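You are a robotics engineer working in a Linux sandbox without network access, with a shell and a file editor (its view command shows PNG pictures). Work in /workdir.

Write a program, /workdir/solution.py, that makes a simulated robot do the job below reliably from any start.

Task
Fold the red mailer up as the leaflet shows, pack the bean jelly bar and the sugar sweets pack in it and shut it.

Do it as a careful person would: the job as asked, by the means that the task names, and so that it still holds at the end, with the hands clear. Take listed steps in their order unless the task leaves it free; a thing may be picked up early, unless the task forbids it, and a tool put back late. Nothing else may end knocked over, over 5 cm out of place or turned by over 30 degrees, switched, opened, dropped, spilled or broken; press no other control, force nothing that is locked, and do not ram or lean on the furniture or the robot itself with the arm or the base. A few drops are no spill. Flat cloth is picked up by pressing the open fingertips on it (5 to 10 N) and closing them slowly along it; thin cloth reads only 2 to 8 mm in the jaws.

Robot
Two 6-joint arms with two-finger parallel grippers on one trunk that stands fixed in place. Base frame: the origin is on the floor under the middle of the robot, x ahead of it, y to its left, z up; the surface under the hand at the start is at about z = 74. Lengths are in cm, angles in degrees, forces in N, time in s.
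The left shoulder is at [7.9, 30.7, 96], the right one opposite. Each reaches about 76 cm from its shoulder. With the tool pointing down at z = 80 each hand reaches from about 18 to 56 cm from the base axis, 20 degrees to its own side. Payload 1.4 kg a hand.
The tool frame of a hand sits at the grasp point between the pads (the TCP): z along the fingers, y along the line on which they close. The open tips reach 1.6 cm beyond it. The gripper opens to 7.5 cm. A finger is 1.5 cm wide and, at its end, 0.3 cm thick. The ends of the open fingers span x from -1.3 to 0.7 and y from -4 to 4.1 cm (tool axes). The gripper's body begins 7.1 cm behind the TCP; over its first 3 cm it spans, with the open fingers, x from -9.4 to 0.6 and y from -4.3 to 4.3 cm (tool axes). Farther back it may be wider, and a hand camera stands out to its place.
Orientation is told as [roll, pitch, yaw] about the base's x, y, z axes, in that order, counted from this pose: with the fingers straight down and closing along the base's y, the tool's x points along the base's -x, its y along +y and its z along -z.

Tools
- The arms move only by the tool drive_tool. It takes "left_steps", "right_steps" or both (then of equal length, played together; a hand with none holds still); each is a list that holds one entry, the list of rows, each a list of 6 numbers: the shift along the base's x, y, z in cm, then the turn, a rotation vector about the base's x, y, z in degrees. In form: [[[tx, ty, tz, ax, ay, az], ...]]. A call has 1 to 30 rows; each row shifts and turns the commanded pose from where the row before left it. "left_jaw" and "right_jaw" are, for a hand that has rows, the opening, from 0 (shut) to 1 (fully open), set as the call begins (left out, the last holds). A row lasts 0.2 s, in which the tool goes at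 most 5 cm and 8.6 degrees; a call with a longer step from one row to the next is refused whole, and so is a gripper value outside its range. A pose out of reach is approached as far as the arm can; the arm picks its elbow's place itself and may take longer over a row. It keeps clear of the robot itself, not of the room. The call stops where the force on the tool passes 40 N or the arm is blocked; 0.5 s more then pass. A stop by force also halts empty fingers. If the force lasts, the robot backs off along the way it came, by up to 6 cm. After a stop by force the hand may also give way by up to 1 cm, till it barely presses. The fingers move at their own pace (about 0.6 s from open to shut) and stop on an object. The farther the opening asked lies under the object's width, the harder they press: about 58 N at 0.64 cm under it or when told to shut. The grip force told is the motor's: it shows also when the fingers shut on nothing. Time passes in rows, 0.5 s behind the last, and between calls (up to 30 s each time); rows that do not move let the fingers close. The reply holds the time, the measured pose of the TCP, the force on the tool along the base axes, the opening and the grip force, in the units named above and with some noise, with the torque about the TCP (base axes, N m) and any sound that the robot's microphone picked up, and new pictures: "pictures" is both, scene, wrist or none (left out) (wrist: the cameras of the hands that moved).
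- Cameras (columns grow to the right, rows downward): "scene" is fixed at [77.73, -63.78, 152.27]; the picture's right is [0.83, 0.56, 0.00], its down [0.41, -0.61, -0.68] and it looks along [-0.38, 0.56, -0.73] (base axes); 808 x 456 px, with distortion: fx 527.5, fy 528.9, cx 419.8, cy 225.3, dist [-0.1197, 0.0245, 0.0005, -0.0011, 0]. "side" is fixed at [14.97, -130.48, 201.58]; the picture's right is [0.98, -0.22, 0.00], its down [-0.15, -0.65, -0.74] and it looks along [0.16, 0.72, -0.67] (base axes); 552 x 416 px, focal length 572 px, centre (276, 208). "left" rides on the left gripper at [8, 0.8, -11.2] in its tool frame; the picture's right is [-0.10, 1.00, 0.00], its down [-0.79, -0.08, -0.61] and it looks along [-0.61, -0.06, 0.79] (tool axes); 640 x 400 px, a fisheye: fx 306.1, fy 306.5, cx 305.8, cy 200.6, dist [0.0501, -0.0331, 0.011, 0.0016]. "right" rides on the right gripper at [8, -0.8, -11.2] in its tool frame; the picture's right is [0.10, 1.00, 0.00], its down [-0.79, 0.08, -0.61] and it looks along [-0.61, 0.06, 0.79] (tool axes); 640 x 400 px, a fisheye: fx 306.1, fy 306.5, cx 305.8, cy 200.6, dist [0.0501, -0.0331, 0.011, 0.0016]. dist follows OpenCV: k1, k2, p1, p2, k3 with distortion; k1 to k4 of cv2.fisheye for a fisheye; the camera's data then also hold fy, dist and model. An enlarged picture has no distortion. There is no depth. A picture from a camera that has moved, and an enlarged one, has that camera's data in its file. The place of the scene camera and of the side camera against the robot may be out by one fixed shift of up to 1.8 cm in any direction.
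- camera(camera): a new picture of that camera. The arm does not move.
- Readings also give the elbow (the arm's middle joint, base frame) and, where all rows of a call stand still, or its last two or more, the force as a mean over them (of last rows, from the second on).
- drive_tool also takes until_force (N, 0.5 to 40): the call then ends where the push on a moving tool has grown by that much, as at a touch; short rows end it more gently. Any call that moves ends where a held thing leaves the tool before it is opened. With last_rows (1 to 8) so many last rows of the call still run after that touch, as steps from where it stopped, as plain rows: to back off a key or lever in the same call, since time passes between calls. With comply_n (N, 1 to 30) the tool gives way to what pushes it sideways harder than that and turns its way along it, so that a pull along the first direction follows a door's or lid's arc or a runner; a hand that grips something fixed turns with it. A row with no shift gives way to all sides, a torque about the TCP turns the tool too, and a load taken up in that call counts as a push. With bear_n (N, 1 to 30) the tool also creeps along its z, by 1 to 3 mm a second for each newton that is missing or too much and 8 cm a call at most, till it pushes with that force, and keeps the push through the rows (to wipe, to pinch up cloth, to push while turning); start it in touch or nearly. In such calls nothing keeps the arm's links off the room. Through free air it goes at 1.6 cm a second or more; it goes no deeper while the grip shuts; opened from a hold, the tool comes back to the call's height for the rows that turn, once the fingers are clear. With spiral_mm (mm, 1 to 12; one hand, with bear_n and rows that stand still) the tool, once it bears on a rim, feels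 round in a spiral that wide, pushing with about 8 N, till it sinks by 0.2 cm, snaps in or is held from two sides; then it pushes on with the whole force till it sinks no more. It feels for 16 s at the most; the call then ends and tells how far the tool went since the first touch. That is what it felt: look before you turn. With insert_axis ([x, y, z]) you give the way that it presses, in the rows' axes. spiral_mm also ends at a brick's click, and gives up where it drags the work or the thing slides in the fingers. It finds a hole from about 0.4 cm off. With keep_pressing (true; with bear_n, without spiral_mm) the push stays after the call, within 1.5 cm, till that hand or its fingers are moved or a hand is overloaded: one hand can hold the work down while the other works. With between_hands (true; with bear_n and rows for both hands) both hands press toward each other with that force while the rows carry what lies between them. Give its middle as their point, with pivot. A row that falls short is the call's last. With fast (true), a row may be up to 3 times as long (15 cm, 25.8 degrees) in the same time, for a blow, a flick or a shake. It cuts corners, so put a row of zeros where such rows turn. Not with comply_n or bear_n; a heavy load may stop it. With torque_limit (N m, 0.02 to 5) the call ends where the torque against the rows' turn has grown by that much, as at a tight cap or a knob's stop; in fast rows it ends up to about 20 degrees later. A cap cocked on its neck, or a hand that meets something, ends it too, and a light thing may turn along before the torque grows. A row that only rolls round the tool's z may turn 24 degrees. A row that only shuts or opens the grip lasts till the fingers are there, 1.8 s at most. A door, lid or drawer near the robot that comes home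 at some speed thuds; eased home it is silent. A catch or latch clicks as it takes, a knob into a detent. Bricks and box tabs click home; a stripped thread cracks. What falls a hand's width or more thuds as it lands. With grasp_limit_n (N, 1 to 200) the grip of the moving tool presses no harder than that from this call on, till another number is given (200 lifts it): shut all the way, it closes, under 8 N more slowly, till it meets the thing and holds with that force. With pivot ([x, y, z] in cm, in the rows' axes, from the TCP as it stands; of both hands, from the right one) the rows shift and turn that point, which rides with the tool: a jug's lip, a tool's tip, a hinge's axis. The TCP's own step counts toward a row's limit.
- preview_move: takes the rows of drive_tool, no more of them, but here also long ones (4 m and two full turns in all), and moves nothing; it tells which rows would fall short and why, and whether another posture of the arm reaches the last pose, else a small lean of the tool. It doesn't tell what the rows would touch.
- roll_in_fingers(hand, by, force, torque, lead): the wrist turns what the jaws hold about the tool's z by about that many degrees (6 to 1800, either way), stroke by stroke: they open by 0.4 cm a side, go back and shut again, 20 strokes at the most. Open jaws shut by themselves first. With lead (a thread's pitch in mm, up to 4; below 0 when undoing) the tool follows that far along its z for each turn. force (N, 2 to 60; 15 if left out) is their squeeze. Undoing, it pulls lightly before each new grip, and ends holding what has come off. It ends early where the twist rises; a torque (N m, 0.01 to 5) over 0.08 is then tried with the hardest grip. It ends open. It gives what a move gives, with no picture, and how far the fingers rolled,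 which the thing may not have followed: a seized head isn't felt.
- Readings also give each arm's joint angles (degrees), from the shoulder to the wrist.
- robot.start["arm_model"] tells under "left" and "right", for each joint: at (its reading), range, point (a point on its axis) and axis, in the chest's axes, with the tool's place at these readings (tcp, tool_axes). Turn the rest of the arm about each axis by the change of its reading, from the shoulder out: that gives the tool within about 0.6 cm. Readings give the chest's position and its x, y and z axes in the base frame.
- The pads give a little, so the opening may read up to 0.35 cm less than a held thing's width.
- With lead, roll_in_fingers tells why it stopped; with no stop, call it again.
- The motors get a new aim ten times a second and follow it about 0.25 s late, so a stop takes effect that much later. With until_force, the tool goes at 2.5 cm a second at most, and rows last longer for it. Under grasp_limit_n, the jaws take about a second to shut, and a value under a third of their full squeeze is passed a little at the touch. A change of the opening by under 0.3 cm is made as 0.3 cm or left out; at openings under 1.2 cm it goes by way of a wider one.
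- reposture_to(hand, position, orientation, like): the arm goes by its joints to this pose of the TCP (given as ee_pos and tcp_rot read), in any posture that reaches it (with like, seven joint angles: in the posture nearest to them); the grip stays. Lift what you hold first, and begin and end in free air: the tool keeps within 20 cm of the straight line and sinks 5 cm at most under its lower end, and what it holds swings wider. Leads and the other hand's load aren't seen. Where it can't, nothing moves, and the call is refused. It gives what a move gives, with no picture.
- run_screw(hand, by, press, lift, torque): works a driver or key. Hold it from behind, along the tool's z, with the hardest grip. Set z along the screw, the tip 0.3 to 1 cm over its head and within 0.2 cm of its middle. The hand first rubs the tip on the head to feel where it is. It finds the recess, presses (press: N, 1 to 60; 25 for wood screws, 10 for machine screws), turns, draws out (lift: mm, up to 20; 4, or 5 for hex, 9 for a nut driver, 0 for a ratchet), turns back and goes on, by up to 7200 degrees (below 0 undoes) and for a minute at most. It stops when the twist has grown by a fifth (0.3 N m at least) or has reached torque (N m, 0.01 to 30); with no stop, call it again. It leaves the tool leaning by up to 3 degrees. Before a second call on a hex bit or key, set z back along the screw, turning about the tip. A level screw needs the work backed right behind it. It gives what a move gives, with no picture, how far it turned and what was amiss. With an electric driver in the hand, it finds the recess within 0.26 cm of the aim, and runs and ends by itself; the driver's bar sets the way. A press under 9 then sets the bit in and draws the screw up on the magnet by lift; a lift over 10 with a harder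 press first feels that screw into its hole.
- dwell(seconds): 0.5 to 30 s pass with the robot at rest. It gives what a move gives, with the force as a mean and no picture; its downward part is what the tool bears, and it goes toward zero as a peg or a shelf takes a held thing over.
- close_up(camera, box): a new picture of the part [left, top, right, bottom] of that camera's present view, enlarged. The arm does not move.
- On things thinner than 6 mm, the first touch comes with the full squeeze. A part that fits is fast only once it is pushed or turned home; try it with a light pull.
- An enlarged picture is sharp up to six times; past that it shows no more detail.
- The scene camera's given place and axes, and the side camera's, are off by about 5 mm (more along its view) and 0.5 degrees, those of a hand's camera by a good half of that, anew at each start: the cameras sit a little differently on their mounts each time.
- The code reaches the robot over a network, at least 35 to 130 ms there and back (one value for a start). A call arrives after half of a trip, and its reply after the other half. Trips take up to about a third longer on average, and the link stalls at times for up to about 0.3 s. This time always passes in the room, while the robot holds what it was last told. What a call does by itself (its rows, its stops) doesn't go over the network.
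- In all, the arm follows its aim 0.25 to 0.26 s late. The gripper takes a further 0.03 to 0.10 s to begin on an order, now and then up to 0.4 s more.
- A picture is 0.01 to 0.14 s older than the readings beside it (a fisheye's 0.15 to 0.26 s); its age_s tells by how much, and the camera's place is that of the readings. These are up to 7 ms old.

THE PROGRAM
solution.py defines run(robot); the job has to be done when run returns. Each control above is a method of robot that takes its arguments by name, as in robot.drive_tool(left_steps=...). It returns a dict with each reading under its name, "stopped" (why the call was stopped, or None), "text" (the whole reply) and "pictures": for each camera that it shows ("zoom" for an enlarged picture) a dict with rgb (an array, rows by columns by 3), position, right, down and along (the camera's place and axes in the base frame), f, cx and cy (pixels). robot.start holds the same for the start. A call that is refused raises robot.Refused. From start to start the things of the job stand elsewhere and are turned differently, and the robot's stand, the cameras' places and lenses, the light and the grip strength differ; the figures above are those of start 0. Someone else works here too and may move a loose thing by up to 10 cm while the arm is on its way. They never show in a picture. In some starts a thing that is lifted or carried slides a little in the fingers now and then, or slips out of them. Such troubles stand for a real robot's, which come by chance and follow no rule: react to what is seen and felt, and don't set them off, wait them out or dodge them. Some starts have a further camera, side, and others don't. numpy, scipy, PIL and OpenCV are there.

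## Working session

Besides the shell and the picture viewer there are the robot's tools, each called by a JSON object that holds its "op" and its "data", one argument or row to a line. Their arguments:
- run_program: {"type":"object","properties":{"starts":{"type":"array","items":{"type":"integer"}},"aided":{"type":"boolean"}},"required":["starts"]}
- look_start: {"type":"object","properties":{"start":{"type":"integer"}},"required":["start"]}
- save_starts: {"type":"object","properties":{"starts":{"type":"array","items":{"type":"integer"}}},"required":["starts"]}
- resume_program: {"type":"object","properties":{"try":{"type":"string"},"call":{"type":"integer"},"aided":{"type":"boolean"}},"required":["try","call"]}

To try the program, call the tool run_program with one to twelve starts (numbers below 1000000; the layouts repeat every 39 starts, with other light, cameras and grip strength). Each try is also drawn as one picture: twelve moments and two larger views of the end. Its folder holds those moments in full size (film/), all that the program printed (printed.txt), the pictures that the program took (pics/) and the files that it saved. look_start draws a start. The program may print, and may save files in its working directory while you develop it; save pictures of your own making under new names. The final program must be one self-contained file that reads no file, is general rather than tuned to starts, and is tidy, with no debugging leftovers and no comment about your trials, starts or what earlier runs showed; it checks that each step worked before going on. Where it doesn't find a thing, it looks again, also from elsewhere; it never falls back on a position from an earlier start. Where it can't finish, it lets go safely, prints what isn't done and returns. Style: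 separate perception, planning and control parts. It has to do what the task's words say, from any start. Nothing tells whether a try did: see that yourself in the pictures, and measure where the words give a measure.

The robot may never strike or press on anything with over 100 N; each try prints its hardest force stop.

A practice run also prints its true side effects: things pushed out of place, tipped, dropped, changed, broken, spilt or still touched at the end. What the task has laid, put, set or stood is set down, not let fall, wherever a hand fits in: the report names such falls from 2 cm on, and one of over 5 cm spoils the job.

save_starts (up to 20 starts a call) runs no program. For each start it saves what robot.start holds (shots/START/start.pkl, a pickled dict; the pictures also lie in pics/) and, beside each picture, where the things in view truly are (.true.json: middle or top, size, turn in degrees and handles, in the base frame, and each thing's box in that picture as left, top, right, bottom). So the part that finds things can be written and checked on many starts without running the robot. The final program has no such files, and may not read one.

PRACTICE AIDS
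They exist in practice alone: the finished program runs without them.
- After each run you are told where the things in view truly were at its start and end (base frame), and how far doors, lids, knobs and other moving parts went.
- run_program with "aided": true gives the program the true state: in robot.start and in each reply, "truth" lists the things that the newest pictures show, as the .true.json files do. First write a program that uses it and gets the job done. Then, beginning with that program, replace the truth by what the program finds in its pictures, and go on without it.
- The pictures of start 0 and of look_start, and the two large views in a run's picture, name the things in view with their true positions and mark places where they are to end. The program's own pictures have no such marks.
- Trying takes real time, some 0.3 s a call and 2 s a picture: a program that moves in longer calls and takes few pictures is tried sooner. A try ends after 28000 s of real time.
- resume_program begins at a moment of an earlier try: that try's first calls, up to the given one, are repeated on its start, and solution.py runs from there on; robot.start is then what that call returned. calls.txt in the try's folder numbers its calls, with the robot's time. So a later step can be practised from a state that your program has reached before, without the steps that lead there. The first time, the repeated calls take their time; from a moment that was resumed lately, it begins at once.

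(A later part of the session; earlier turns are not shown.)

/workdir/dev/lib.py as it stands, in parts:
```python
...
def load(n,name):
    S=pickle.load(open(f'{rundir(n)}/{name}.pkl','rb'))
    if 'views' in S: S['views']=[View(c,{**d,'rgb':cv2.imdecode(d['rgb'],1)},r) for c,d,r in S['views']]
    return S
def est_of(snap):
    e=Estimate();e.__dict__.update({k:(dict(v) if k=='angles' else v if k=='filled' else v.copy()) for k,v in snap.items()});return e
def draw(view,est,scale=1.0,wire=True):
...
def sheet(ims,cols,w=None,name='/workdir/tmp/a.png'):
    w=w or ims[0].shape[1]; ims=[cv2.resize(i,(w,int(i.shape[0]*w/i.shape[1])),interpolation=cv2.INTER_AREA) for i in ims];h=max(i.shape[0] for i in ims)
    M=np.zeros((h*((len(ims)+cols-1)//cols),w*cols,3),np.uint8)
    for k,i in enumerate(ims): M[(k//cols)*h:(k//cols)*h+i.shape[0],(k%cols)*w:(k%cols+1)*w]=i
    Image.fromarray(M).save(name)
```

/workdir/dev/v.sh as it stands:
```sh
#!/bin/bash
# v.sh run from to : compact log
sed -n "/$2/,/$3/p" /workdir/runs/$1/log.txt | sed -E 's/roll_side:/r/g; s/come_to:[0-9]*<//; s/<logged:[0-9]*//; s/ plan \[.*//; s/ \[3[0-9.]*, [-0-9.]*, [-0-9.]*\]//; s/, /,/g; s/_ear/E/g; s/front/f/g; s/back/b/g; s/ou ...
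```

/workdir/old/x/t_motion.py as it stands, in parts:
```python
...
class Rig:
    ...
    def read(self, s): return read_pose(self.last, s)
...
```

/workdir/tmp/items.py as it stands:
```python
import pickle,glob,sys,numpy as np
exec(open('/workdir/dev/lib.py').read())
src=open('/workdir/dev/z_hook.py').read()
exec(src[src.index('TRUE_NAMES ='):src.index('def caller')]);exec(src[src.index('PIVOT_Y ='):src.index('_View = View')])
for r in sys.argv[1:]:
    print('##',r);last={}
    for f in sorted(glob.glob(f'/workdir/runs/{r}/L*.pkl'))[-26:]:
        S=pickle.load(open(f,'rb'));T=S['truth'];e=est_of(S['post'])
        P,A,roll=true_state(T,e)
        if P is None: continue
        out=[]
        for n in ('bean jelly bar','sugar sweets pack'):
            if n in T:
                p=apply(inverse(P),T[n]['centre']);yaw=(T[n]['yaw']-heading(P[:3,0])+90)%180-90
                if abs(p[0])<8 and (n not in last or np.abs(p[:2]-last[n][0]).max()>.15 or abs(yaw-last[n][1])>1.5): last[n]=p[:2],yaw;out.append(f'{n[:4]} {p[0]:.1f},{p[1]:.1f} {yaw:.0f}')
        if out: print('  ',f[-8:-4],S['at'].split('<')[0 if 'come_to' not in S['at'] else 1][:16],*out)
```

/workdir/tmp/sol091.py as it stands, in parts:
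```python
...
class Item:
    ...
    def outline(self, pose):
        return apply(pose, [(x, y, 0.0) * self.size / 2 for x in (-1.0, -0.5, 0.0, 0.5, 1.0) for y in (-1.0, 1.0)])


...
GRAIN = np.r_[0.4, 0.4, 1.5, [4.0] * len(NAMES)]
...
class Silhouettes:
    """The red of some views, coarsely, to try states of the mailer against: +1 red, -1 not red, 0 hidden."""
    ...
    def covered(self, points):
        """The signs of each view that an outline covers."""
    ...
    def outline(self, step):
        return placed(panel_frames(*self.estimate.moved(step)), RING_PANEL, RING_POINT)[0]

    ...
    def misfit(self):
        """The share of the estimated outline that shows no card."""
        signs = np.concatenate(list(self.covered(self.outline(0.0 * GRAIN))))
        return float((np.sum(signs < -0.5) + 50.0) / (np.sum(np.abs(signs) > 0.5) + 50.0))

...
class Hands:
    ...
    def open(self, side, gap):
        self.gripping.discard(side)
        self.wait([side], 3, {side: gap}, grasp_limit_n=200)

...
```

```bash
cd /workdir/dev; cat -n a_base.py; cat -n g_hands.py; cat -n h_eyes.py
```

```text
     1	import re
     2	from contextlib import suppress
     3	
     4	import numpy as np
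     5	import cv2
     6	from scipy.spatial.transform import Rotation
     7	
     8	# ----------------------------------------------------------------------------
     9	# Geometry helpers
    10	# ----------------------------------------------------------------------------
    11	EX, EY, EZ = np.eye(3)
    12	TOOL_DOWN = np.diag([-1.0, 1.0, -1.0])
    13	SIDES = ("left", "right")
    14	
    15	
    16	def vec(*values):
    17	    return np.array(values, float)
    18	
    19	
    20	def unit(v):
    21	    v = np.asarray(v, float)
    22	    return v / max(np.linalg.norm(v), 1e-12)
    23	
    24	
    25	def cosd(a):
    26	    return np.cos(np.radians(a))
    27	
    28	
    29	def sind(a):
    30	    return np.sin(np.radians(a))
    31	
    32	
    33	def wrap(a):
    34	    return (a + 180.0) % 360.0 - 180.0
    35	
    36	
    37	def heading(v):
    38	    return float(np.degrees(np.arctan2(v[1], v[0])))
    39	
    40	
    41	def rotvec(v):
    42	    """Rotation matrix of a rotation vector in degrees."""
    43	    return cv2.Rodrigues(np.radians(np.asarray(v, float)))[0]
    44	
    45	
    46	def turn_of(R):
    47	    """Rotation vector in degrees of a rotation matrix."""
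    48	    return Rotation.from_matrix(R).as_rotvec(degrees=True)
    49	
    50	
    51	def frame(R=None, p=None):
    52	    T = np.eye(4)
    53	    if R is not None:
    54	        T[:3, :3] = R
    55	    if p is not None:
    56	        T[:3, 3] = p
    57	    return T
    58	
    59	
    60	def inverse(T):
    61	    return frame(T[:3, :3].T, -T[:3, :3].T @ T[:3, 3])
    62	
    63	
    64	def apply(T, points):
    65	    return np.asarray(points, float) @ T[:3, :3].T + T[:3, 3]
    66	
    67	
    68	def turn_about(point, turn):
    69	    """Rigid motion that turns about an axis through a point."""
    70	    R = rotvec(turn)
    71	    return frame(R, point - R @ point)
    72	
    73	
    74	def flat_pose(x, y, z, yaw):
    75	    return frame(rotvec(EZ * yaw), (x, y, z))
    76	
    77	
    78	def tool_axes(along, across):
    79	    """Tool orientation with the fingers along one direction and x as near as can be to another."""
    80	    z = unit(along)
    81	    x = unit(across - z * np.dot(across, z))
    82	    return np.column_stack([x, np.cross(z, x), z])
    83	
    84	
    85	def blend(A, B, s):
    86	    """The pose a share s of the way from A to B."""
    87	    R = rotvec(turn_of(B[:3, :3] @ A[:3, :3].T) * s) @ A[:3, :3]
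    88	    return frame(R, A[:3, 3] + (B[:3, 3] - A[:3, 3]) * s)
    89	
    90	
    91	def read_pose(reply, side):
    92	    R = Rotation.from_euler("xyz", reply[side + "_tcp_rot"], degrees=True).as_matrix()
    93	    return frame(R @ TOOL_DOWN, reply[side + "_ee_pos"])
    94	
    95	
    96	# ----------------------------------------------------------------------------
    97	# Cameras
    98	# ----------------------------------------------------------------------------
    99	class Picture:
   100	    """A picture with its lens and its pose (columns: right, down, along)."""
   101	
   102	    def __init__(self, data):
   103	        self.rgb = np.ascontiguousarray(data["rgb"])
   104	        self.height, self.width = self.rgb.shape[:2]
   105	        R = np.column_stack([data["right"], data["down"], data["along"]])
   106	        u, _, vt = np.linalg.svd(R)
   107	        self.pose = frame(u @ vt, data["position"])
   108	        self.focal = vec(data["f"], data.get("fy", data["f"]))
   109	        self.centre = vec(data["cx"], data["cy"])
   110	        self.model = data.get("model")
   111	        self.dist = np.asarray(data.get("dist", np.zeros(5)), float)
   112	
   113	    def pixels(self, local):
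   114	        """Pixels of points given in the camera's own axes."""
   115	        x, y, z = local[..., 0], local[..., 1], local[..., 2]
   116	        k = self.dist
   117	        if self.model == "fisheye":
   118	            r = np.hypot(x, y) + 1e-9
   119	            t = np.minimum(np.arctan2(r, z), 1.6)
   120	            t2 = t * t
   121	            s = t * (1 + t2 * (k[0] + t2 * (k[1] + t2 * (k[2] + t2 * k[3])))) / r
   122	            a, b = x * s, y * s
   123	        else:
   124	            z = np.maximum(z, 1e-3)
   125	            a, b = x / z, y / z
   126	            r2 = np.minimum(a * a + b * b, 1.5)
   127	            s = 1 + r2 * (k[0] + r2 * (k[1] + r2 * k[4]))
   128	            a, b = (a * s + 2 * k[2] * a * b + k[3] * (r2 + 2 * a * a),
   129	                    b * s + k[2] * (r2 + 2 * b * b) + 2 * k[3] * a * b)
   130	        return np.stack([a, b], -1) * self.focal + self.centre
   131	
   132	    def project(self, points, pose=None):
   133	        return self.pixels(apply(inverse(self.pose if pose is None else pose), points))
   134	
   135	    def rays(self, pixels):
   136	        """Unit rays of pixels, in the camera's own axes."""
   137	        q = (np.asarray(pixels, float).reshape(-1, 2) - self.centre) / self.focal
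   138	        k = self.dist
   139	        if self.model == "fisheye":
   140	            r = np.linalg.norm(q, axis=1) + 1e-9
   141	            t = r.copy()
   142	            for _ in range(8):
   143	                t2 = t * t
   144	                t = r / (1 + t2 * (k[0] + t2 * (k[1] + t2 * (k[2] + t2 * k[3]))))
   145	            return np.column_stack([q * (np.sin(t) / r)[:, None], np.cos(t)])
   146	        flat = cv2.undistortPoints(q.reshape(-1, 1, 2), np.eye(3), k).reshape(-1, 2)
   147	        d = np.column_stack([flat, np.ones(len(flat))])
   148	        return d / np.linalg.norm(d, axis=1)[:, None]
   149	
   150	    def on_level(self, pixels, z):
   151	        """Where the rays of pixels meet the level plane at height z."""
   152	        d = self.rays(pixels) @ self.pose[:3, :3].T
   153	        eye = self.pose[:3, 3]
   154	        return eye + d * ((z - eye[2]) / np.minimum(d[:, 2], -1e-3))[:, None]
     1	
     2	
     3	# ----------------------------------------------------------------------------
     4	# Control: moves to true poses, with a lead for the force to push with and for the joints' friction
     5	# ----------------------------------------------------------------------------
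     6	JOINT_FRICTION = vec(0.2, 0.65, 0.3, 0.35, 0.35, 0.3)
     7	JOINT_LIMITS = JOINT_RANGE[:, 0] + (2, 2, FOREARM_BEND + 8, 3, 3, 2), JOINT_RANGE[:, 1] - (2, 2, 2, 3, 3, 2)
     8	SAG = 0.7
     9	
    10	
    11	class Mishap(Exception):
    12	    """A move went wrong; its step may be tried again."""
    13	
    14	
    15	class GiveUp(Exception):
    16	    """A step cannot be done."""
    17	
    18	
    19	def commanded(side, state):
    20	    """The pose to send for joint angles and their leads."""
    21	    return forward(side, np.clip(sum(state), *JOINT_LIMITS))[0]
    22	
    23	
    24	def row_between(a, b):
    25	    return np.r_[b[:3, 3] - a[:3, 3], turn_of(b[:3, :3] @ a[:3, :3].T)]
    26	
    27	
    28	class Hands:
    29	    def __init__(self, robot, estimate):
    30	        self.robot, self.estimate, self.reply = robot, estimate, robot.start
    31	        self.sent, self.rest, self.lead, self.slip = {}, {}, {}, {}
    32	        self.clicks, self.gripping, self.adrift = 0, set(), set()
    33	        for side in SIDES:
    34	            self.anchor(side)
    35	
    36	    def anchor(self, side, sag=0.0):
    37	        self.sent[side] = frame(None, -sag * EZ) @ read_pose(self.reply, side)
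    38	        self.rest[side] = backward(side, self.sent[side])[0]
    39	        self.lead[side], self.slip[side] = np.zeros(6), np.zeros(6)
    40	
    41	    def trim(self, side):
    42	        """In free air: book a hand's standing error, so that the following moves make up for it."""
    43	        error = row_between(commanded(side, [self.rest[side]]), read_pose(self.reply, side))
    44	        if side in self.adrift or np.linalg.norm(error[:3]) > 0.55 or np.linalg.norm(error[3:]) > 1.5:
    45	            self.adrift.discard(side)
    46	            sent = self.sent[side]
    47	            self.sent[side] = frame(rotvec(error[3:]) @ sent[:3, :3], sent[:3, 3] + error[:3])
    48	            self.wait([side])
    49	
    50	    def joints(self, side):
    51	        return backward(side, read_pose(self.reply, side))[0]
    52	
    53	    def pose(self, side):
    54	        return self.estimate.tool(side, self.joints(side))
    55	
    56	    def aim(self, side):
    57	        return self.estimate.tool(side, self.rest[side])
    58	
    59	    def gap(self, side):
    60	        return self.reply[side + "_finger_gap"]
    61	
    62	    def balls(self, side):
    63	        return robot_balls(side, self.pose(side), self.gap(side))
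    64	
    65	    def move(self, routes, step=1.0, jaws=None, by_joints=False, hold=0, **options):
    66	        """Move each hand through its goals, all in step, by so many cm a row."""
    67	        routes = {side: route if isinstance(route, list) else [route] for side, route in routes.items()}
    68	        states = {side: [(self.rest[side], self.lead[side], self.slip[side])] for side in routes}
    69	        for leg in zip(*routes.values()):
    70	            ways = {side: self.way(side, states[side][-1], goal, by_joints) for side, goal in zip(routes, leg)}
    71	            count = max(self.rows_needed(side, way, step) for side, way in ways.items())
    72	            for side, way in ways.items():
    73	                for k in range(count):
    74	                    q, lead = way((k + 1) / count)
    75	                    before, _, slip = states[side][-1]
    76	                    states[side].append((q, lead, np.clip(slip + 2.0 * (q - before), -JOINT_FRICTION, JOINT_FRICTION)))
    77	        self.send({side: rows[1:] + rows[-1:] * hold for side, rows in states.items()}, jaws or {}, options)
    78	
    79	    def way(self, side, state, goal, by_joints):
    80	        q0, lead0, _ = state
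    81	        q1, slack = self.estimate.joints_for(side, goal.pose)
    82	        if slack < -8.0:
    83	            raise Mishap("out of reach")
    84	        lead1 = joint_lead(side, q1, goal.force, goal.point, goal.moment)
    85	        start = self.estimate.tool(side, q0)
    86	
    87	        def at(s):
    88	            q = q0 + (q1 - q0) * s if by_joints else self.estimate.joints_for(side, blend(start, goal.pose, s))[0]
    89	            return q, lead0 + (lead1 - lead0) * s
    90	        return at
    91	
    92	    @staticmethod
    93	    def rows_needed(side, way, step):
    94	        poses = [commanded(side, way(s)) for s in np.linspace(0, 1, 7)]
    95	        rows = np.array([row_between(a, b) for a, b in zip(poses, poses[1:])])
    96	        turn = min(6.5, 4.0 * step)
    97	        need = max(np.linalg.norm(rows[:, :3], axis=1).max() / step, np.linalg.norm(rows[:, 3:], axis=1).max() / turn)
    98	        return max(1, int(np.ceil(6 * need - 0.01)))
    99	
   100	    def send(self, states, jaws, options):
   101	        poses = {side: [commanded(side, state) for state in rows] for side, rows in states.items()}
   102	        total = len(next(iter(states.values())))
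   103	        for begin in range(0, total, 30):
   104	            end = min(begin + 30, total)
   105	            call = dict(options)
   106	            for side in states:
   107	                chain = [self.sent[side]] + poses[side][begin:end]
   108	                call[side + "_steps"] = [[row_between(a, b).tolist() for a, b in zip(chain, chain[1:])]]
   109	                if side in jaws:
   110	                    call[side + "_jaw"] = float(np.clip(jaws[side] / OPENING, 0.0, 1.0))
   111	            try:
   112	                self.reply = self.robot.drive_tool(**call)
   113	            except self.robot.Refused as refusal:
   114	                raise Mishap(str(refusal)) from refusal
   115	            for side in states:
   116	                self.sent[side] = poses[side][end - 1]
   117	                self.rest[side], self.lead[side], self.slip[side] = states[side][end - 1]
   118	            self.clicks += "click" in self.reply["text"]
   119	            self.heed(set(states))
   120	
   121	    def heed(self, moved):
   122	        """Answer a stop or a shortfall of the last call. A card that slips off fingers that only guide it is no harm."""
   123	        stopped = self.reply["stopped"]
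   124	        shortfalls = re.findall(r"short by ([\d.]+) cm and ([\d.]+) degrees", self.reply["text"])
   125	        if stopped:
   126	            harmless = "left the tool" in stopped and not moved & self.gripping
   127	            for side in sorted(SIDES, key=moved.__contains__):
   128	                self.take_up(side, harmless if side in moved else np.any(self.lead[side]))
   129	            if not harmless:
   130	                raise Mishap(stopped)
   131	        elif any(float(shift) > 1.0 or float(turn) > 5.0 for shift, turn in shortfalls):
   132	            self.adrift |= moved
   133	            for side in moved:
   134	                self.anchor(side, SAG)
   135	            raise Mishap("out of reach")
   136	
   137	    def take_up(self, side, going_on):
   138	        """A stop takes aim and lead off both hands; give them back to a hand that is to go on."""
   139	        rest, lead, slip = self.rest[side], self.lead[side], self.slip[side]
   140	        self.anchor(side, SAG)
   141	        self.adrift.add(side)
   142	        if going_on:
   143	            start = self.rest[side]
   144	            shares = np.linspace(0.0, 1.0, 6 + int(np.abs(rest + lead - start).sum() / 4.0))[1:]
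   145	            self.send({side: [(start + (rest - start) * s, lead * s, slip * s) for s in shares]}, {}, {})
   146	
   147	    def give(self, side, point):
   148	        """How far a point of the tool moves for a newton of lead along each axis."""
   149	        q = self.joints(side)
   150	        here = apply(forward(side, q)[0], point)
   151	        return np.column_stack([apply(forward(side, q + joint_lead(side, q, axis, point))[0], point) - here
   152	                                for axis in np.eye(3)])
   153	
   154	    def miss(self, side, goal):
   155	        return apply(goal.pose, goal.point) - apply(self.pose(side), goal.point)
   156	
   157	    def behind(self, side, goal):
   158	        """The newtons that a push lacks, told by how far its point trails the goal."""
   159	        way = unit(goal.force)
   160	        return float(way @ self.miss(side, goal) / (way @ self.give(side, goal.point) @ way))
   161	
   162	    def push(self, side, route, spare):
   163	        """Push through goals one at a time, mending the planned force by up to some newtons as the card answers."""
   164	        extra = 0.0
   165	        for goal in route:
   166	            extra = float(np.clip(extra, -np.linalg.norm(goal.force), spare))
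   167	            self.move({side: goal.giving(goal.force + extra * unit(goal.force))})
   168	            extra += 0.6 * self.behind(side, goal)
   169	
   170	    def steer(self, side, route, spare):
   171	        """Go through goals one at a time, mending the planned force in any direction to keep the point on them."""
   172	        extra = np.zeros(3)
   173	        for goal in route:
   174	            extra = unit(extra) * min(np.linalg.norm(extra), spare)
   175	            self.move({side: goal.giving(goal.force + extra)}, 0.8, hold=1)
   176	            extra = extra + 0.6 * np.linalg.solve(self.give(side, goal.point), self.miss(side, goal))
   177	
   178	    def travel(self, side, goal, gap=None, obstacles=()):
   179	        """Go through free air to a goal, round whatever is in the way."""
   180	        gap = self.gap(side) if gap is None else gap
   181	        room = Room(self.estimate, side, max(gap, self.gap(side)), self.balls(OTHER[side]), obstacles)
   182	        self.move({side: room.way(self.aim(side), goal)}, 4.0, {side: gap}, by_joints=True, hold=2)
   183	        self.trim(side)
   184	
   185	    def carry(self, side, goal):
   186	        """Go in a straight line, turning the way that the joints allow."""
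   187	        start, end = self.rest[side], self.estimate.joints_for(side, goal.pose)[0]
   188	        route = [Goal(frame(self.estimate.tool(side, start + (end - start) * s)[:3, :3],
   189	                            blend(self.aim(side), goal.pose, s)[:3, 3])) for s in (0.25, 0.5, 0.75)]
   190	        self.move({side: route + [goal]}, 2.5, hold=1)
   191	
   192	    def wait(self, sides, rows=2, jaws=None, **options):
   193	        states = {side: [(self.rest[side], self.lead[side], self.slip[side])] * rows for side in sides}
   194	        self.send(states, jaws or {}, options)
   195	
   196	    def dwell(self, seconds):
   197	        for begun in range(0, seconds, 30):
   198	            self.reply = self.robot.dwell(seconds=min(30, seconds - begun))
   199	
   200	    def grip(self, side, force, rows=3):
   201	        self.wait([side], rows, {side: 0.0}, grasp_limit_n=force)
   202	        self.gripping.add(side)
   203	
   204	    def open(self, side, gap):
   205	        self.gripping.discard(side)
   206	        self.wait([side], 3, {side: gap}, grasp_limit_n=200)
   207	
   208	    def ease(self, side):
   209	        """Take the lead off a hand and return where it stands."""
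   210	        here = Goal(self.pose(side))
   211	        self.move({side: here})
   212	        return here
   213	
   214	    def settle(self, *sides, tries=2):
   215	        """Take out what friction or a load has left of the way."""
   216	        for _ in range(tries):
   217	            off = [side for side in sides
   218	                   if np.linalg.norm(apply(self.pose(side), TIP) - apply(self.aim(side), TIP)) > 0.15]
   219	            if not off:
   220	                return
   221	            for side in off:
   222	                self.slip[side] = self.slip[side] + np.clip(self.rest[side] - self.joints(side), -1.0, 1.0)
   223	            self.wait(off)
     1	
     2	
     3	# ----------------------------------------------------------------------------
     4	# Looking: takes the pictures and keeps the estimate and the items' places up to date
     5	# ----------------------------------------------------------------------------
     6	class Eyes:
     7	    def __init__(self, robot, hands, estimate):
     8	        self.robot, self.hands, self.estimate = robot, hands, estimate
     9	        self.fixed = {name: Picture(data) for name, data in robot.start["pictures"].items() if name not in SIDES}
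    10	        self.places, self.locked = {}, {"floor"}
    11	
    12	    def view(self, camera):
    13	        return View(camera, self.robot.camera(camera=camera)["pictures"][camera], self.hands.reply)
    14	
    15	    def enlarged(self, camera):
    16	        """The part of a fixed camera's view that the mailer is in."""
    17	        picture = self.fixed[camera]
    18	        points = placed(self.estimate.frames(), RING_PANEL, RING_POINT)[0]
    19	        pixels = picture.project(np.vstack([points + 6.0 * way for way in (EX, EY, EZ, -EX, -EY)]))
    20	        size = vec(picture.width, picture.height)
    21	        span = size * min(1.0, np.max(np.ptp(pixels, axis=0) / size))
    22	        low = np.clip((pixels.min(0) + pixels.max(0) - span) / 2, 0.0, size - span)
    23	        reply = self.robot.close_up(camera=camera, box=[int(value) for value in (*low, *(low + span))])
    24	        return View(camera, reply["pictures"]["zoom"], self.hands.reply)
    25	
    26	    def update(self, views, silhouettes, starts):
    27	        """Fit the estimate from the best of some steps, or leave it as it is if the result does not match."""
    28	        estimate = self.estimate
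    29	        before = estimate.pose, estimate.angles, estimate.tune, estimate.cov
    30	        (step, _), start = max(((silhouettes.climb(start, estimate.doubts()), start) for start in starts),
    31	                               key=lambda climb: climb[0][1])
    32	        estimate.pose, estimate.angles = estimate.moved(start)
    33	        if estimate.fit(views, step - start) > 0.35 and Silhouettes(estimate, views).misfit() < 0.25:
    34	            return True
    35	        estimate.pose, estimate.angles, estimate.tune, estimate.cov = before
    36	        return False
    37	
    38	    def look(self, *sides, **rival):
    39	        """See how the mailer stands. Rival angles are tried as well as the expected ones."""
    40	        views = [self.enlarged(camera) for camera in self.fixed] + [self.view(side) for side in sides]
    41	        loose = [name not in self.locked for name in NAMES] & (self.estimate.doubts()[3:] < 2.0)
    42	        self.estimate.loosen(np.r_[0.6, 0.6, 2.0, 1.5 * loose])
    43	        change = np.r_[0.0, 0.0, 0.0, [rival.get(name, angle) - angle for name, angle in self.estimate.angles.items()]]
    44	        starts = [0.0 * change] + [change] * bool(rival)
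    45	        if not self.update(views, Silhouettes(self.estimate, views), starts):
    46	            self.search(((12.0, 12.0), 45.0), ((20.0, 32.0), 180.0))
    47	
    48	    def search(self, *ranges):
    49	        """Seek the mailer with all cameras, within ever wider ranges of shift and turn."""
    50	        views = [self.view(camera) for camera in (*self.fixed, *SIDES)]
    51	        self.estimate.expect_at(self.estimate.pose, 2.0, 8.0)
    52	        silhouettes = Silhouettes(self.estimate, views)
    53	        if not any(self.update(views, silhouettes, [silhouettes.search(*span)]) for span in ranges):
    54	            raise Mishap("the mailer is not seen")
    55	
    56	    def tune(self, side):
    57	        """Learn an arm's errors from its camera's view of the resting blank."""
    58	        self.estimate.fit([self.view(side)], 0.0 * GRAIN, 9)
    59	
    60	    def find(self, item, cameras, centre=(48.0, 0.0), reach=54.0, like_enough=0.66):
    61	        """Whether one of some cameras sees the item; the first that does gives its place."""
    62	        for camera in cameras:
    63	            likeness, pose = find_item(item, self.estimate, self.view(camera), centre, reach)
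    64	            if likeness > like_enough:
    65	                self.places[item] = pose
    66	                return True
    67	        return False
```

```bash
cd /workdir; dev/v.sh 091_start24 'lay the bean' 'lay the sugar' 200 | cut -c1-230 | head -90; python3 tmp/items.py 091_start24
```

```text
== [537] lay the bean jelly bar in #0
  [538] bean left 0.71 [44.1,39.0,3.0] true [44.5,38.4,74.9] 0.0 0 
  [540] bean left 0.85 [43.9,39.1,0.0] true [44.5,38.4,74.9] 0.0 0 
    (lost) match=0.8 mis=0.3
  [553] MISHAP the mailer is not seen lay_in:2166<_hpersist:2462
[553] lay_in:2166 rimR=87(T90) iR=93(T89) rimL=87(T80) iL=93(T99) m0.87/0.25 4s 
[562] _hpersist:2462<pack:2181 rimR=87(T90) iR=93(T89) rimL=87(T80) iL=93(T99) 
== [562] lay the bean jelly bar in #1
  [563] bean left 0.85 true [37.6,21.2,74.9] -89.0 0 
  [565] bean left 0.89 true [37.6,21.2,74.9] -89.0 0 
  [566] MISHAP a finger stands on the bean jelly bar take:1819<lay_in:2164
[575] _hpersist:2462<pack:2181 rimR=87(T90) iR=93(T89) rimL=87(T80) iL=93(T99) 
== [575] lay the bean jelly bar in #2
  [576] bean left 0.85 true [37.6,21.2,74.9] -89.0 0 
  [578] bean left 0.89 true [37.6,21.2,74.9] -89.0 0 
  [579] MISHAP a finger stands on the bean jelly bar take:1819<lay_in:2164
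[589] _hpersist:2462<pack:2181 rimR=87(T90) iR=93(T89) rimL=87(T80) iL=93(T99) 
== [589] lay the bean jelly bar in #3
  [590] bean left 0.85 true [37.6,21.2,74.9] -89.0 0 
  [592] bean left 0.88 true [37.6,21.2,74.9] -89.0 0 
    (lost) match=0.82 mis=0.29
[605] lay_in:2166 rimR=87(T90) iR=93(T89) rimL=87(T80) iL=93(T99) m0.89/0.24 1s 
  [613] bean left 0.64 [42.8,-1.4,-90.0] true [42.9,-1.2,75.2] -91.0 0 
[618] lay_in:2177 rimR=87(T90) iR=93(T89) rimL=87(T80) iL=93(T99) 
== [618] lay the sugar sweets pack in #0
## 091_start24
   0618 lay_in:2177 bean 0.1,3.4 -0
   0644 lay_in:2177 bean 0.1,4.3 -0 suga 0.1,-1.5 1
   0733 bend_tuck:2214 bean 0.0,3.9 -1 suga -0.5,-2.2 -2
   0806 tuck_in:2300 bean 0.1,4.1 -1
```

```bash
cd /workdir; cat tmp/show.py | head -50; ls runs/091_start24 | head -20; sed -n '/^ *5[45][0-9] /p' runs/091_start24/calls.txt | cut -c1-200; grep -n "" dev/e_track.py | sed -n 255,378p
```

```text
import sys
exec(open('/workdir/dev/lib.py').read())
# show.py run L1,L2 views width
ims=[]
for n in sys.argv[2].split(','):
    S=load(sys.argv[1],'L%04d'%int(n));e=est_of(S['post'])
    for k in eval(sys.argv[3]): ims.append(draw(S['views'][k],e,1.0,wire=len(sys.argv)>6))
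sheet(ims,int(sys.argv[4]),int(sys.argv[5]))
I0033.pkl
I0034.pkl
I0035.pkl
I0036.pkl
I0038.pkl
I0049.pkl
I0538.pkl
I0540.pkl
I0563.pkl
I0565.pkl
I0576.pkl
I0578.pkl
I0590.pkl
I0592.pkl
I0613.pkl
I0619.pkl
I0620.pkl
I0622.pkl
I0639.pkl
L0004.pkl
540 1037.3 s camera
541 1039.7 s drive_tool
542 1040.7 s drive_tool
543 1041.7 s drive_tool
544 1045.4 s drive_tool
545 1046.4 s drive_tool
546 1050.4 s drive_tool
547 1050.5 s close_up
548 1050.6 s close_up
549 1050.7 s camera
550 1051.3 s camera
551 1051.4 s camera
552 1051.5 s camera
553 1051.6 s camera
554 1055.8 s drive_tool
555 1056.6 s drive_tool
556 1058.0 s drive_tool
557 1059.4 s drive_tool
558 1062.0 s drive_tool
559 1062.1 s close_up
255:        rows = np.arange(len(best))
256:        a, b, c = (steep[rows, best + k] for k in (-1, 0, 1))
257:        fine = np.clip(0.25 * (a - c) / np.minimum(a - 2 * b + c, -1e-6), -0.25, 0.25)
258:        return np.where(score.max(1) > 0.03, s[best] + fine, np.nan)
259:
260:
261:class Silhouettes:
262:    """The red of some views, coarsely, to try states of the mailer against: +1 red, -1 not red, 0 hidden."""
263:    SHRINK = 4
264:
265:    def __init__(self, estimate, views):
266:        self.estimate, self.views = estimate, views
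267:        self.eyes = [estimate.eye(view) for view in views]
268:        self.signs = [self.sign_map(view, eye) for view, eye in zip(views, self.eyes)]
269:
270:    def sign_map(self, view, eye):
271:        size = view.width // self.SHRINK, view.height // self.SHRINK
272:        cropped = view.redness[:size[1] * self.SHRINK, :size[0] * self.SHRINK]
273:        red = cv2.resize(np.clip((cropped - 0.27) / 0.06, -1.0, 1.0), size, interpolation=cv2.INTER_AREA)
274:        grid = np.stack(np.meshgrid(np.arange(size[0]), np.arange(size[1])), -1)
275:        rays = view.rays((grid + 0.5) * self.SHRINK - 0.5) @ eye[:3, :3].T
276:        screens = self.estimate.screening_balls(view)
277:        hidden = hidden_by_robot(eye[:3, 3], rays, np.full(len(rays), 300.0), screens, 0.3).reshape(red.shape)
278:        return np.where(hidden, np.maximum(red, 0.0), red)
279:
280:    def covered(self, points):
281:        """The signs of each view that an outline covers."""
282:        for view, eye, signs in zip(self.views, self.eyes, self.signs):
283:            pixels = (view.project(points, eye) + 0.5) / self.SHRINK - 0.5
284:            mask = np.zeros(signs.shape, np.uint8)
285:            for ring in np.split(np.round(np.clip(pixels, -1e3, 1e3) * 16).astype(np.int32), RING_ENDS):
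286:                cv2.fillPoly(mask, [ring], 1, shift=4)
287:            yield signs[mask > 0]
288:
289:    def outline(self, step):
290:        return placed(panel_frames(*self.estimate.moved(step)), RING_PANEL, RING_POINT)[0]
291:
292:    def score(self, points):
293:        return float(sum(signs.sum() for signs in self.covered(points)))
294:
295:    def misfit(self):
296:        """The share of the estimated outline that shows no card."""
297:        signs = np.concatenate(list(self.covered(self.outline(0.0 * GRAIN))))
298:        return float((np.sum(signs < -0.5) + 50.0) / (np.sum(np.abs(signs) > 0.5) + 50.0))
299:
300:    def climb(self, step, doubts):
301:        """The best step of the mailer's state near a given one, changing one value at a time; and its score."""
302:        home, best = step, self.score(self.outline(step))
303:        free = np.flatnonzero(doubts > 0.7 * GRAIN)
304:        for spans in (np.linspace(-2.5, 2.5, 11), (-1.0, -0.5, -0.2, 0.2, 0.5, 1.0), (-0.3, -0.1, 0.1, 0.3)):
305:            for k in free:
306:                for trial in step + np.outer(spans, np.eye(len(step))[k] * doubts[k]):
307:                    score = self.score(self.outline(trial)) - 8.0 * np.sum(((trial - home) / doubts) ** 2)
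308:                    if score > best:
309:                        step, best = trial, score
310:        return step, best
311:
312:    def search(self, reach, turn):
313:        """The best place of the mailer on a grid about where it is thought to be."""
314:        pose = self.estimate.pose
315:        shape = apply(inverse(pose), self.outline(0.0 * GRAIN))
316:        places = [(x, y, yaw) for x in np.arange(-reach[0], reach[0] + 0.1, 4.0)
317:                  for y in np.arange(-reach[1], reach[1] + 0.1, 4.0) for yaw in np.arange(-turn, turn + 0.1, 15.0)]
318:        best = max(places, key=lambda place: self.score(apply(nudged(pose, *place), shape)))
319:        return np.r_[best, np.zeros(len(NAMES))]
320:
321:
322:# ----------------------------------------------------------------------------
323:# Perception of the things to pack: their sketches are matched in a view from above
324:# ----------------------------------------------------------------------------
325:TABLE_GREY = 190.0
326:
327:
328:def colour_measures(rgb):
329:    """Brightness and two colour contrasts, in which light and colour cast are mere offsets."""
330:    red, green, blue = np.log(rgb.astype(np.float32) + 12.0).transpose(2, 0, 1)
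331:    return np.dstack([green, 2.0 * (red - green), 2.0 * (blue - green)])
332:
333:
334:def sketch_of(item, yaw, cell):
335:    """An item's print, turned, as a template with no mean, and the part of the template that counts."""
336:    half = int(np.ceil((np.hypot(*item.size[:2]) / 2 + 0.8) / cell))
337:    ticks = (np.arange(3 * (2 * half + 1)) - 3 * half - 1) * cell / 3
338:    x, y = (np.stack(np.meshgrid(ticks, ticks), -1) @ rotvec(EZ * yaw)[:2, :2]).transpose(2, 0, 1)
339:    rgb = np.full((*x.shape, 3), TABLE_GREY, np.float32)
340:    for shape, colour in item.sketch:
341:        if len(shape) == 3:
342:            rgb[np.hypot(x - shape[0], y - shape[1]) < shape[2]] = colour
343:        else:
344:            rgb[(x > shape[0]) & (y > shape[1]) & (x < shape[2]) & (y < shape[3])] = colour
345:    counts = ((np.abs(x) < item.size[0] / 2 + 0.3) & (np.abs(y) < item.size[1] / 2 + 0.1))[1::3, 1::3]
346:    template = colour_measures(cv2.GaussianBlur(rgb, (0, 0), 0.3 * 3 / cell)[1::3, 1::3])
347:    template = (template - template[counts].mean(0)) * counts[..., None]
348:    return template / np.linalg.norm(template), counts.astype(np.float32)
349:
350:
351:def match_sketch(item, top, yaws, cell):
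352:    """The best (likeness, column, row, yaw) of an item's print in a view from above."""
353:    found = []
354:    for yaw in yaws:
355:        template, counts = sketch_of(item, yaw, cell)
356:        sums, squares = cv2.filter2D(top, -1, counts), cv2.filter2D(np.sum(top ** 2, axis=2), -1, counts)
357:        spread = squares - np.sum(sums ** 2, axis=2) / counts.sum()
358:        overlap = sum(cv2.filter2D(top[..., k], -1, template[..., k]) for k in range(3))
359:        likeness = overlap / np.sqrt(np.maximum(spread, 0.0) + 0.003 * counts.sum())
360:        row, column = np.unravel_index(likeness.argmax(), likeness.shape)
361:        found.append((float(likeness[row, column]), column, row, yaw))
362:    return max(found)
363:
364:
365:def find_item(item, estimate, view, centre, reach):
366:    """How like the item the best place within reach of a centre is, and the item's pose there."""
367:    eye, yaws = estimate.eye(view), np.arange(0.0, 360.0, 10.0)
368:    for cell in (0.4, 0.1):
369:        fine = cell / 2
370:        ticks = np.arange(-reach - 8.0, reach + 8.0, fine)
371:        grid = np.stack(np.meshgrid(centre[0] + ticks, centre[1] + ticks, [TABLE + item.size[2]]), -1)[:, :, 0]
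372:        pixels = view.project(grid, eye)
373:        rgb = sample(view.rgb, pixels).astype(np.float32)
374:        rgb[((pixels < 0) | (pixels > [view.width - 1, view.height - 1])).any(2)] = TABLE_GREY
375:        top = colour_measures(cv2.GaussianBlur(rgb, (0, 0), 0.3 / fine)[::2, ::2])
376:        likeness, column, row, yaw = match_sketch(item, top, yaws, cell)
377:        centre, reach, yaws = grid[2 * row, 2 * column], 1.0, yaw + np.arange(-7.5, 7.6, 1.5)
378:    return likeness, flat_pose(centre[0], centre[1], TABLE, yaw)
```

```bash
cd /workdir; ls runs/091_start24 | grep L05; ls runs/091_start24/pics | grep -E '^(54|55|56|57)'; cat dev/lib.py; python3 tmp/show.py 91.24 553,605 '[0,1,2]' 3 600
```

```text
L0501.pkl
L0524.pkl
L0537.pkl
L0553.pkl
L0562.pkl
L0575.pkl
L0589.pkl
540_zoom.json
540_zoom.png
541_zoom.json
541_zoom.png
542_right.json
542_right.png
548_zoom.json
548_zoom.png
549_zoom.json
549_zoom.png
550_left.json
550_left.png
572_zoom.json
572_zoom.png
573_zoom.json
573_zoom.png
574_left.json
574_left.png
import glob,json,pickle,sys,time,os
from PIL import Image
for _f in 'a_base b_kin c_model d_shape e_track f_plan g_hands h_eyes'.split(): exec(compile(open(f'/workdir/dev/{_f}.py').read(),_f,'exec'))
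np.set_printoptions(suppress=True,linewidth=200,precision=2)
def truth_of(s):
    T={}
    for f in glob.glob(f'/workdir/shots/{s}/pics/*.true.json'):
        for t in json.load(open(f))['things']: T[t['name']]=t
    return T
def rundir(n):
    a,b=str(n).split('.');return f'/workdir/runs/{int(a):03d}_start{b}'
def load(n,name):
    S=pickle.load(open(f'{rundir(n)}/{name}.pkl','rb'))
    if 'views' in S: S['views']=[View(c,{**d,'rgb':cv2.imdecode(d['rgb'],1)},r) for c,d,r in S['views']]
    return S
def est_of(snap):
    e=Estimate();e.__dict__.update({k:(dict(v) if k=='angles' else v if k=='filled' else v.copy()) for k,v in snap.items()});return e
def draw(view,est,scale=1.0,wire=True):
    im=cv2.resize(view.rgb,None,fx=scale,fy=scale,interpolation=cv2.INTER_CUBIC);eye=est.eye(view);F=est.frames()
    px=lambda u:tuple(int(v) for v in np.clip(np.round(((u+.5)*scale-.5)*16),-1e6,1e6))
    if wire:
        pts=placed(F,MARK_PANEL,MARK_POINT)[0];ok=(pts-eye[:3,3])@eye[:3,2]>1
        for u in view.project(pts[ok],eye): cv2.circle(im,px(u),8,(255,255,0),-1,cv2.LINE_AA,4)
    e=Edges(view,eye,F,est.screening_balls(view));o=e.search(np.full(len(e.points),3.0))
    for u,d in zip(e.pixels,o): cv2.circle(im,px(u),20,(0,255,0) if abs(d)<1.5 else (0,120,255),-1,cv2.LINE_AA,4)
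    return im
def sheet(ims,cols,w=None,name='/workdir/tmp/a.png'):
    w=w or ims[0].shape[1]; ims=[cv2.resize(i,(w,int(i.shape[0]*w/i.shape[1])),interpolation=cv2.INTER_AREA) for i in ims];h=max(i.shape[0] for i in ims)
    M=np.zeros((h*((len(ims)+cols-1)//cols),w*cols,3),np.uint8)
    for k,i in enumerate(ims): M[(k//cols)*h:(k//cols)*h+i.shape[0],(k%cols)*w:(k%cols+1)*w]=i
    Image.fromarray(M).save(name)
```

```bash
cd /workdir; python3 - <<'E'
exec(open('/workdir/dev/lib.py').read())
ims=[]
for n in (537,553,562):
    S=load('91.24','L%04d'%n);e=est_of(S['post'])
    print(n,S.keys(),len(S['views']),e.filled,[v.camera for v in S['views']])
    sil=Silhouettes(e,S['views'])
    print('misfit',sil.misfit(),[(int((s<-.5).sum()),int((abs(s)>.5).sum())) for s in sil.covered(sil.outline(0*GRAIN))])
    for v in S['views'][:3]: ims.append(draw(v,e,1.0,wire=False))
sheet(ims,3,600)
E
```

```text
537 dict_keys(['kind', 'args', 'kw', 'prior', 'post', 'locked', 'views', 'truth', 'at']) 4 False ['scene', 'side', 'left', 'right']
misfit 0.09752848897439692 [(429, 2562), (109, 2832), (36, 517), (35, 796)]
553 dict_keys(['kind', 'args', 'kw', 'prior', 'post', 'locked', 'views', 'truth', 'at']) 7 False ['scene', 'side', 'left', 'scene', 'side', 'left', 'right']
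misfit 0.28461892347799417 [(433, 1817), (592, 1641), (223, 726), (72, 185), (232, 603), (223, 725), (31, 774)]
562 dict_keys(['kind', 'args', 'kw', 'prior', 'post', 'locked', 'views', 'truth', 'at']) 4 False ['scene', 'side', 'left', 'right']
misfit 0.0903970712475359 [(426, 2553), (105, 2814), (40, 919), (21, 766)]
```

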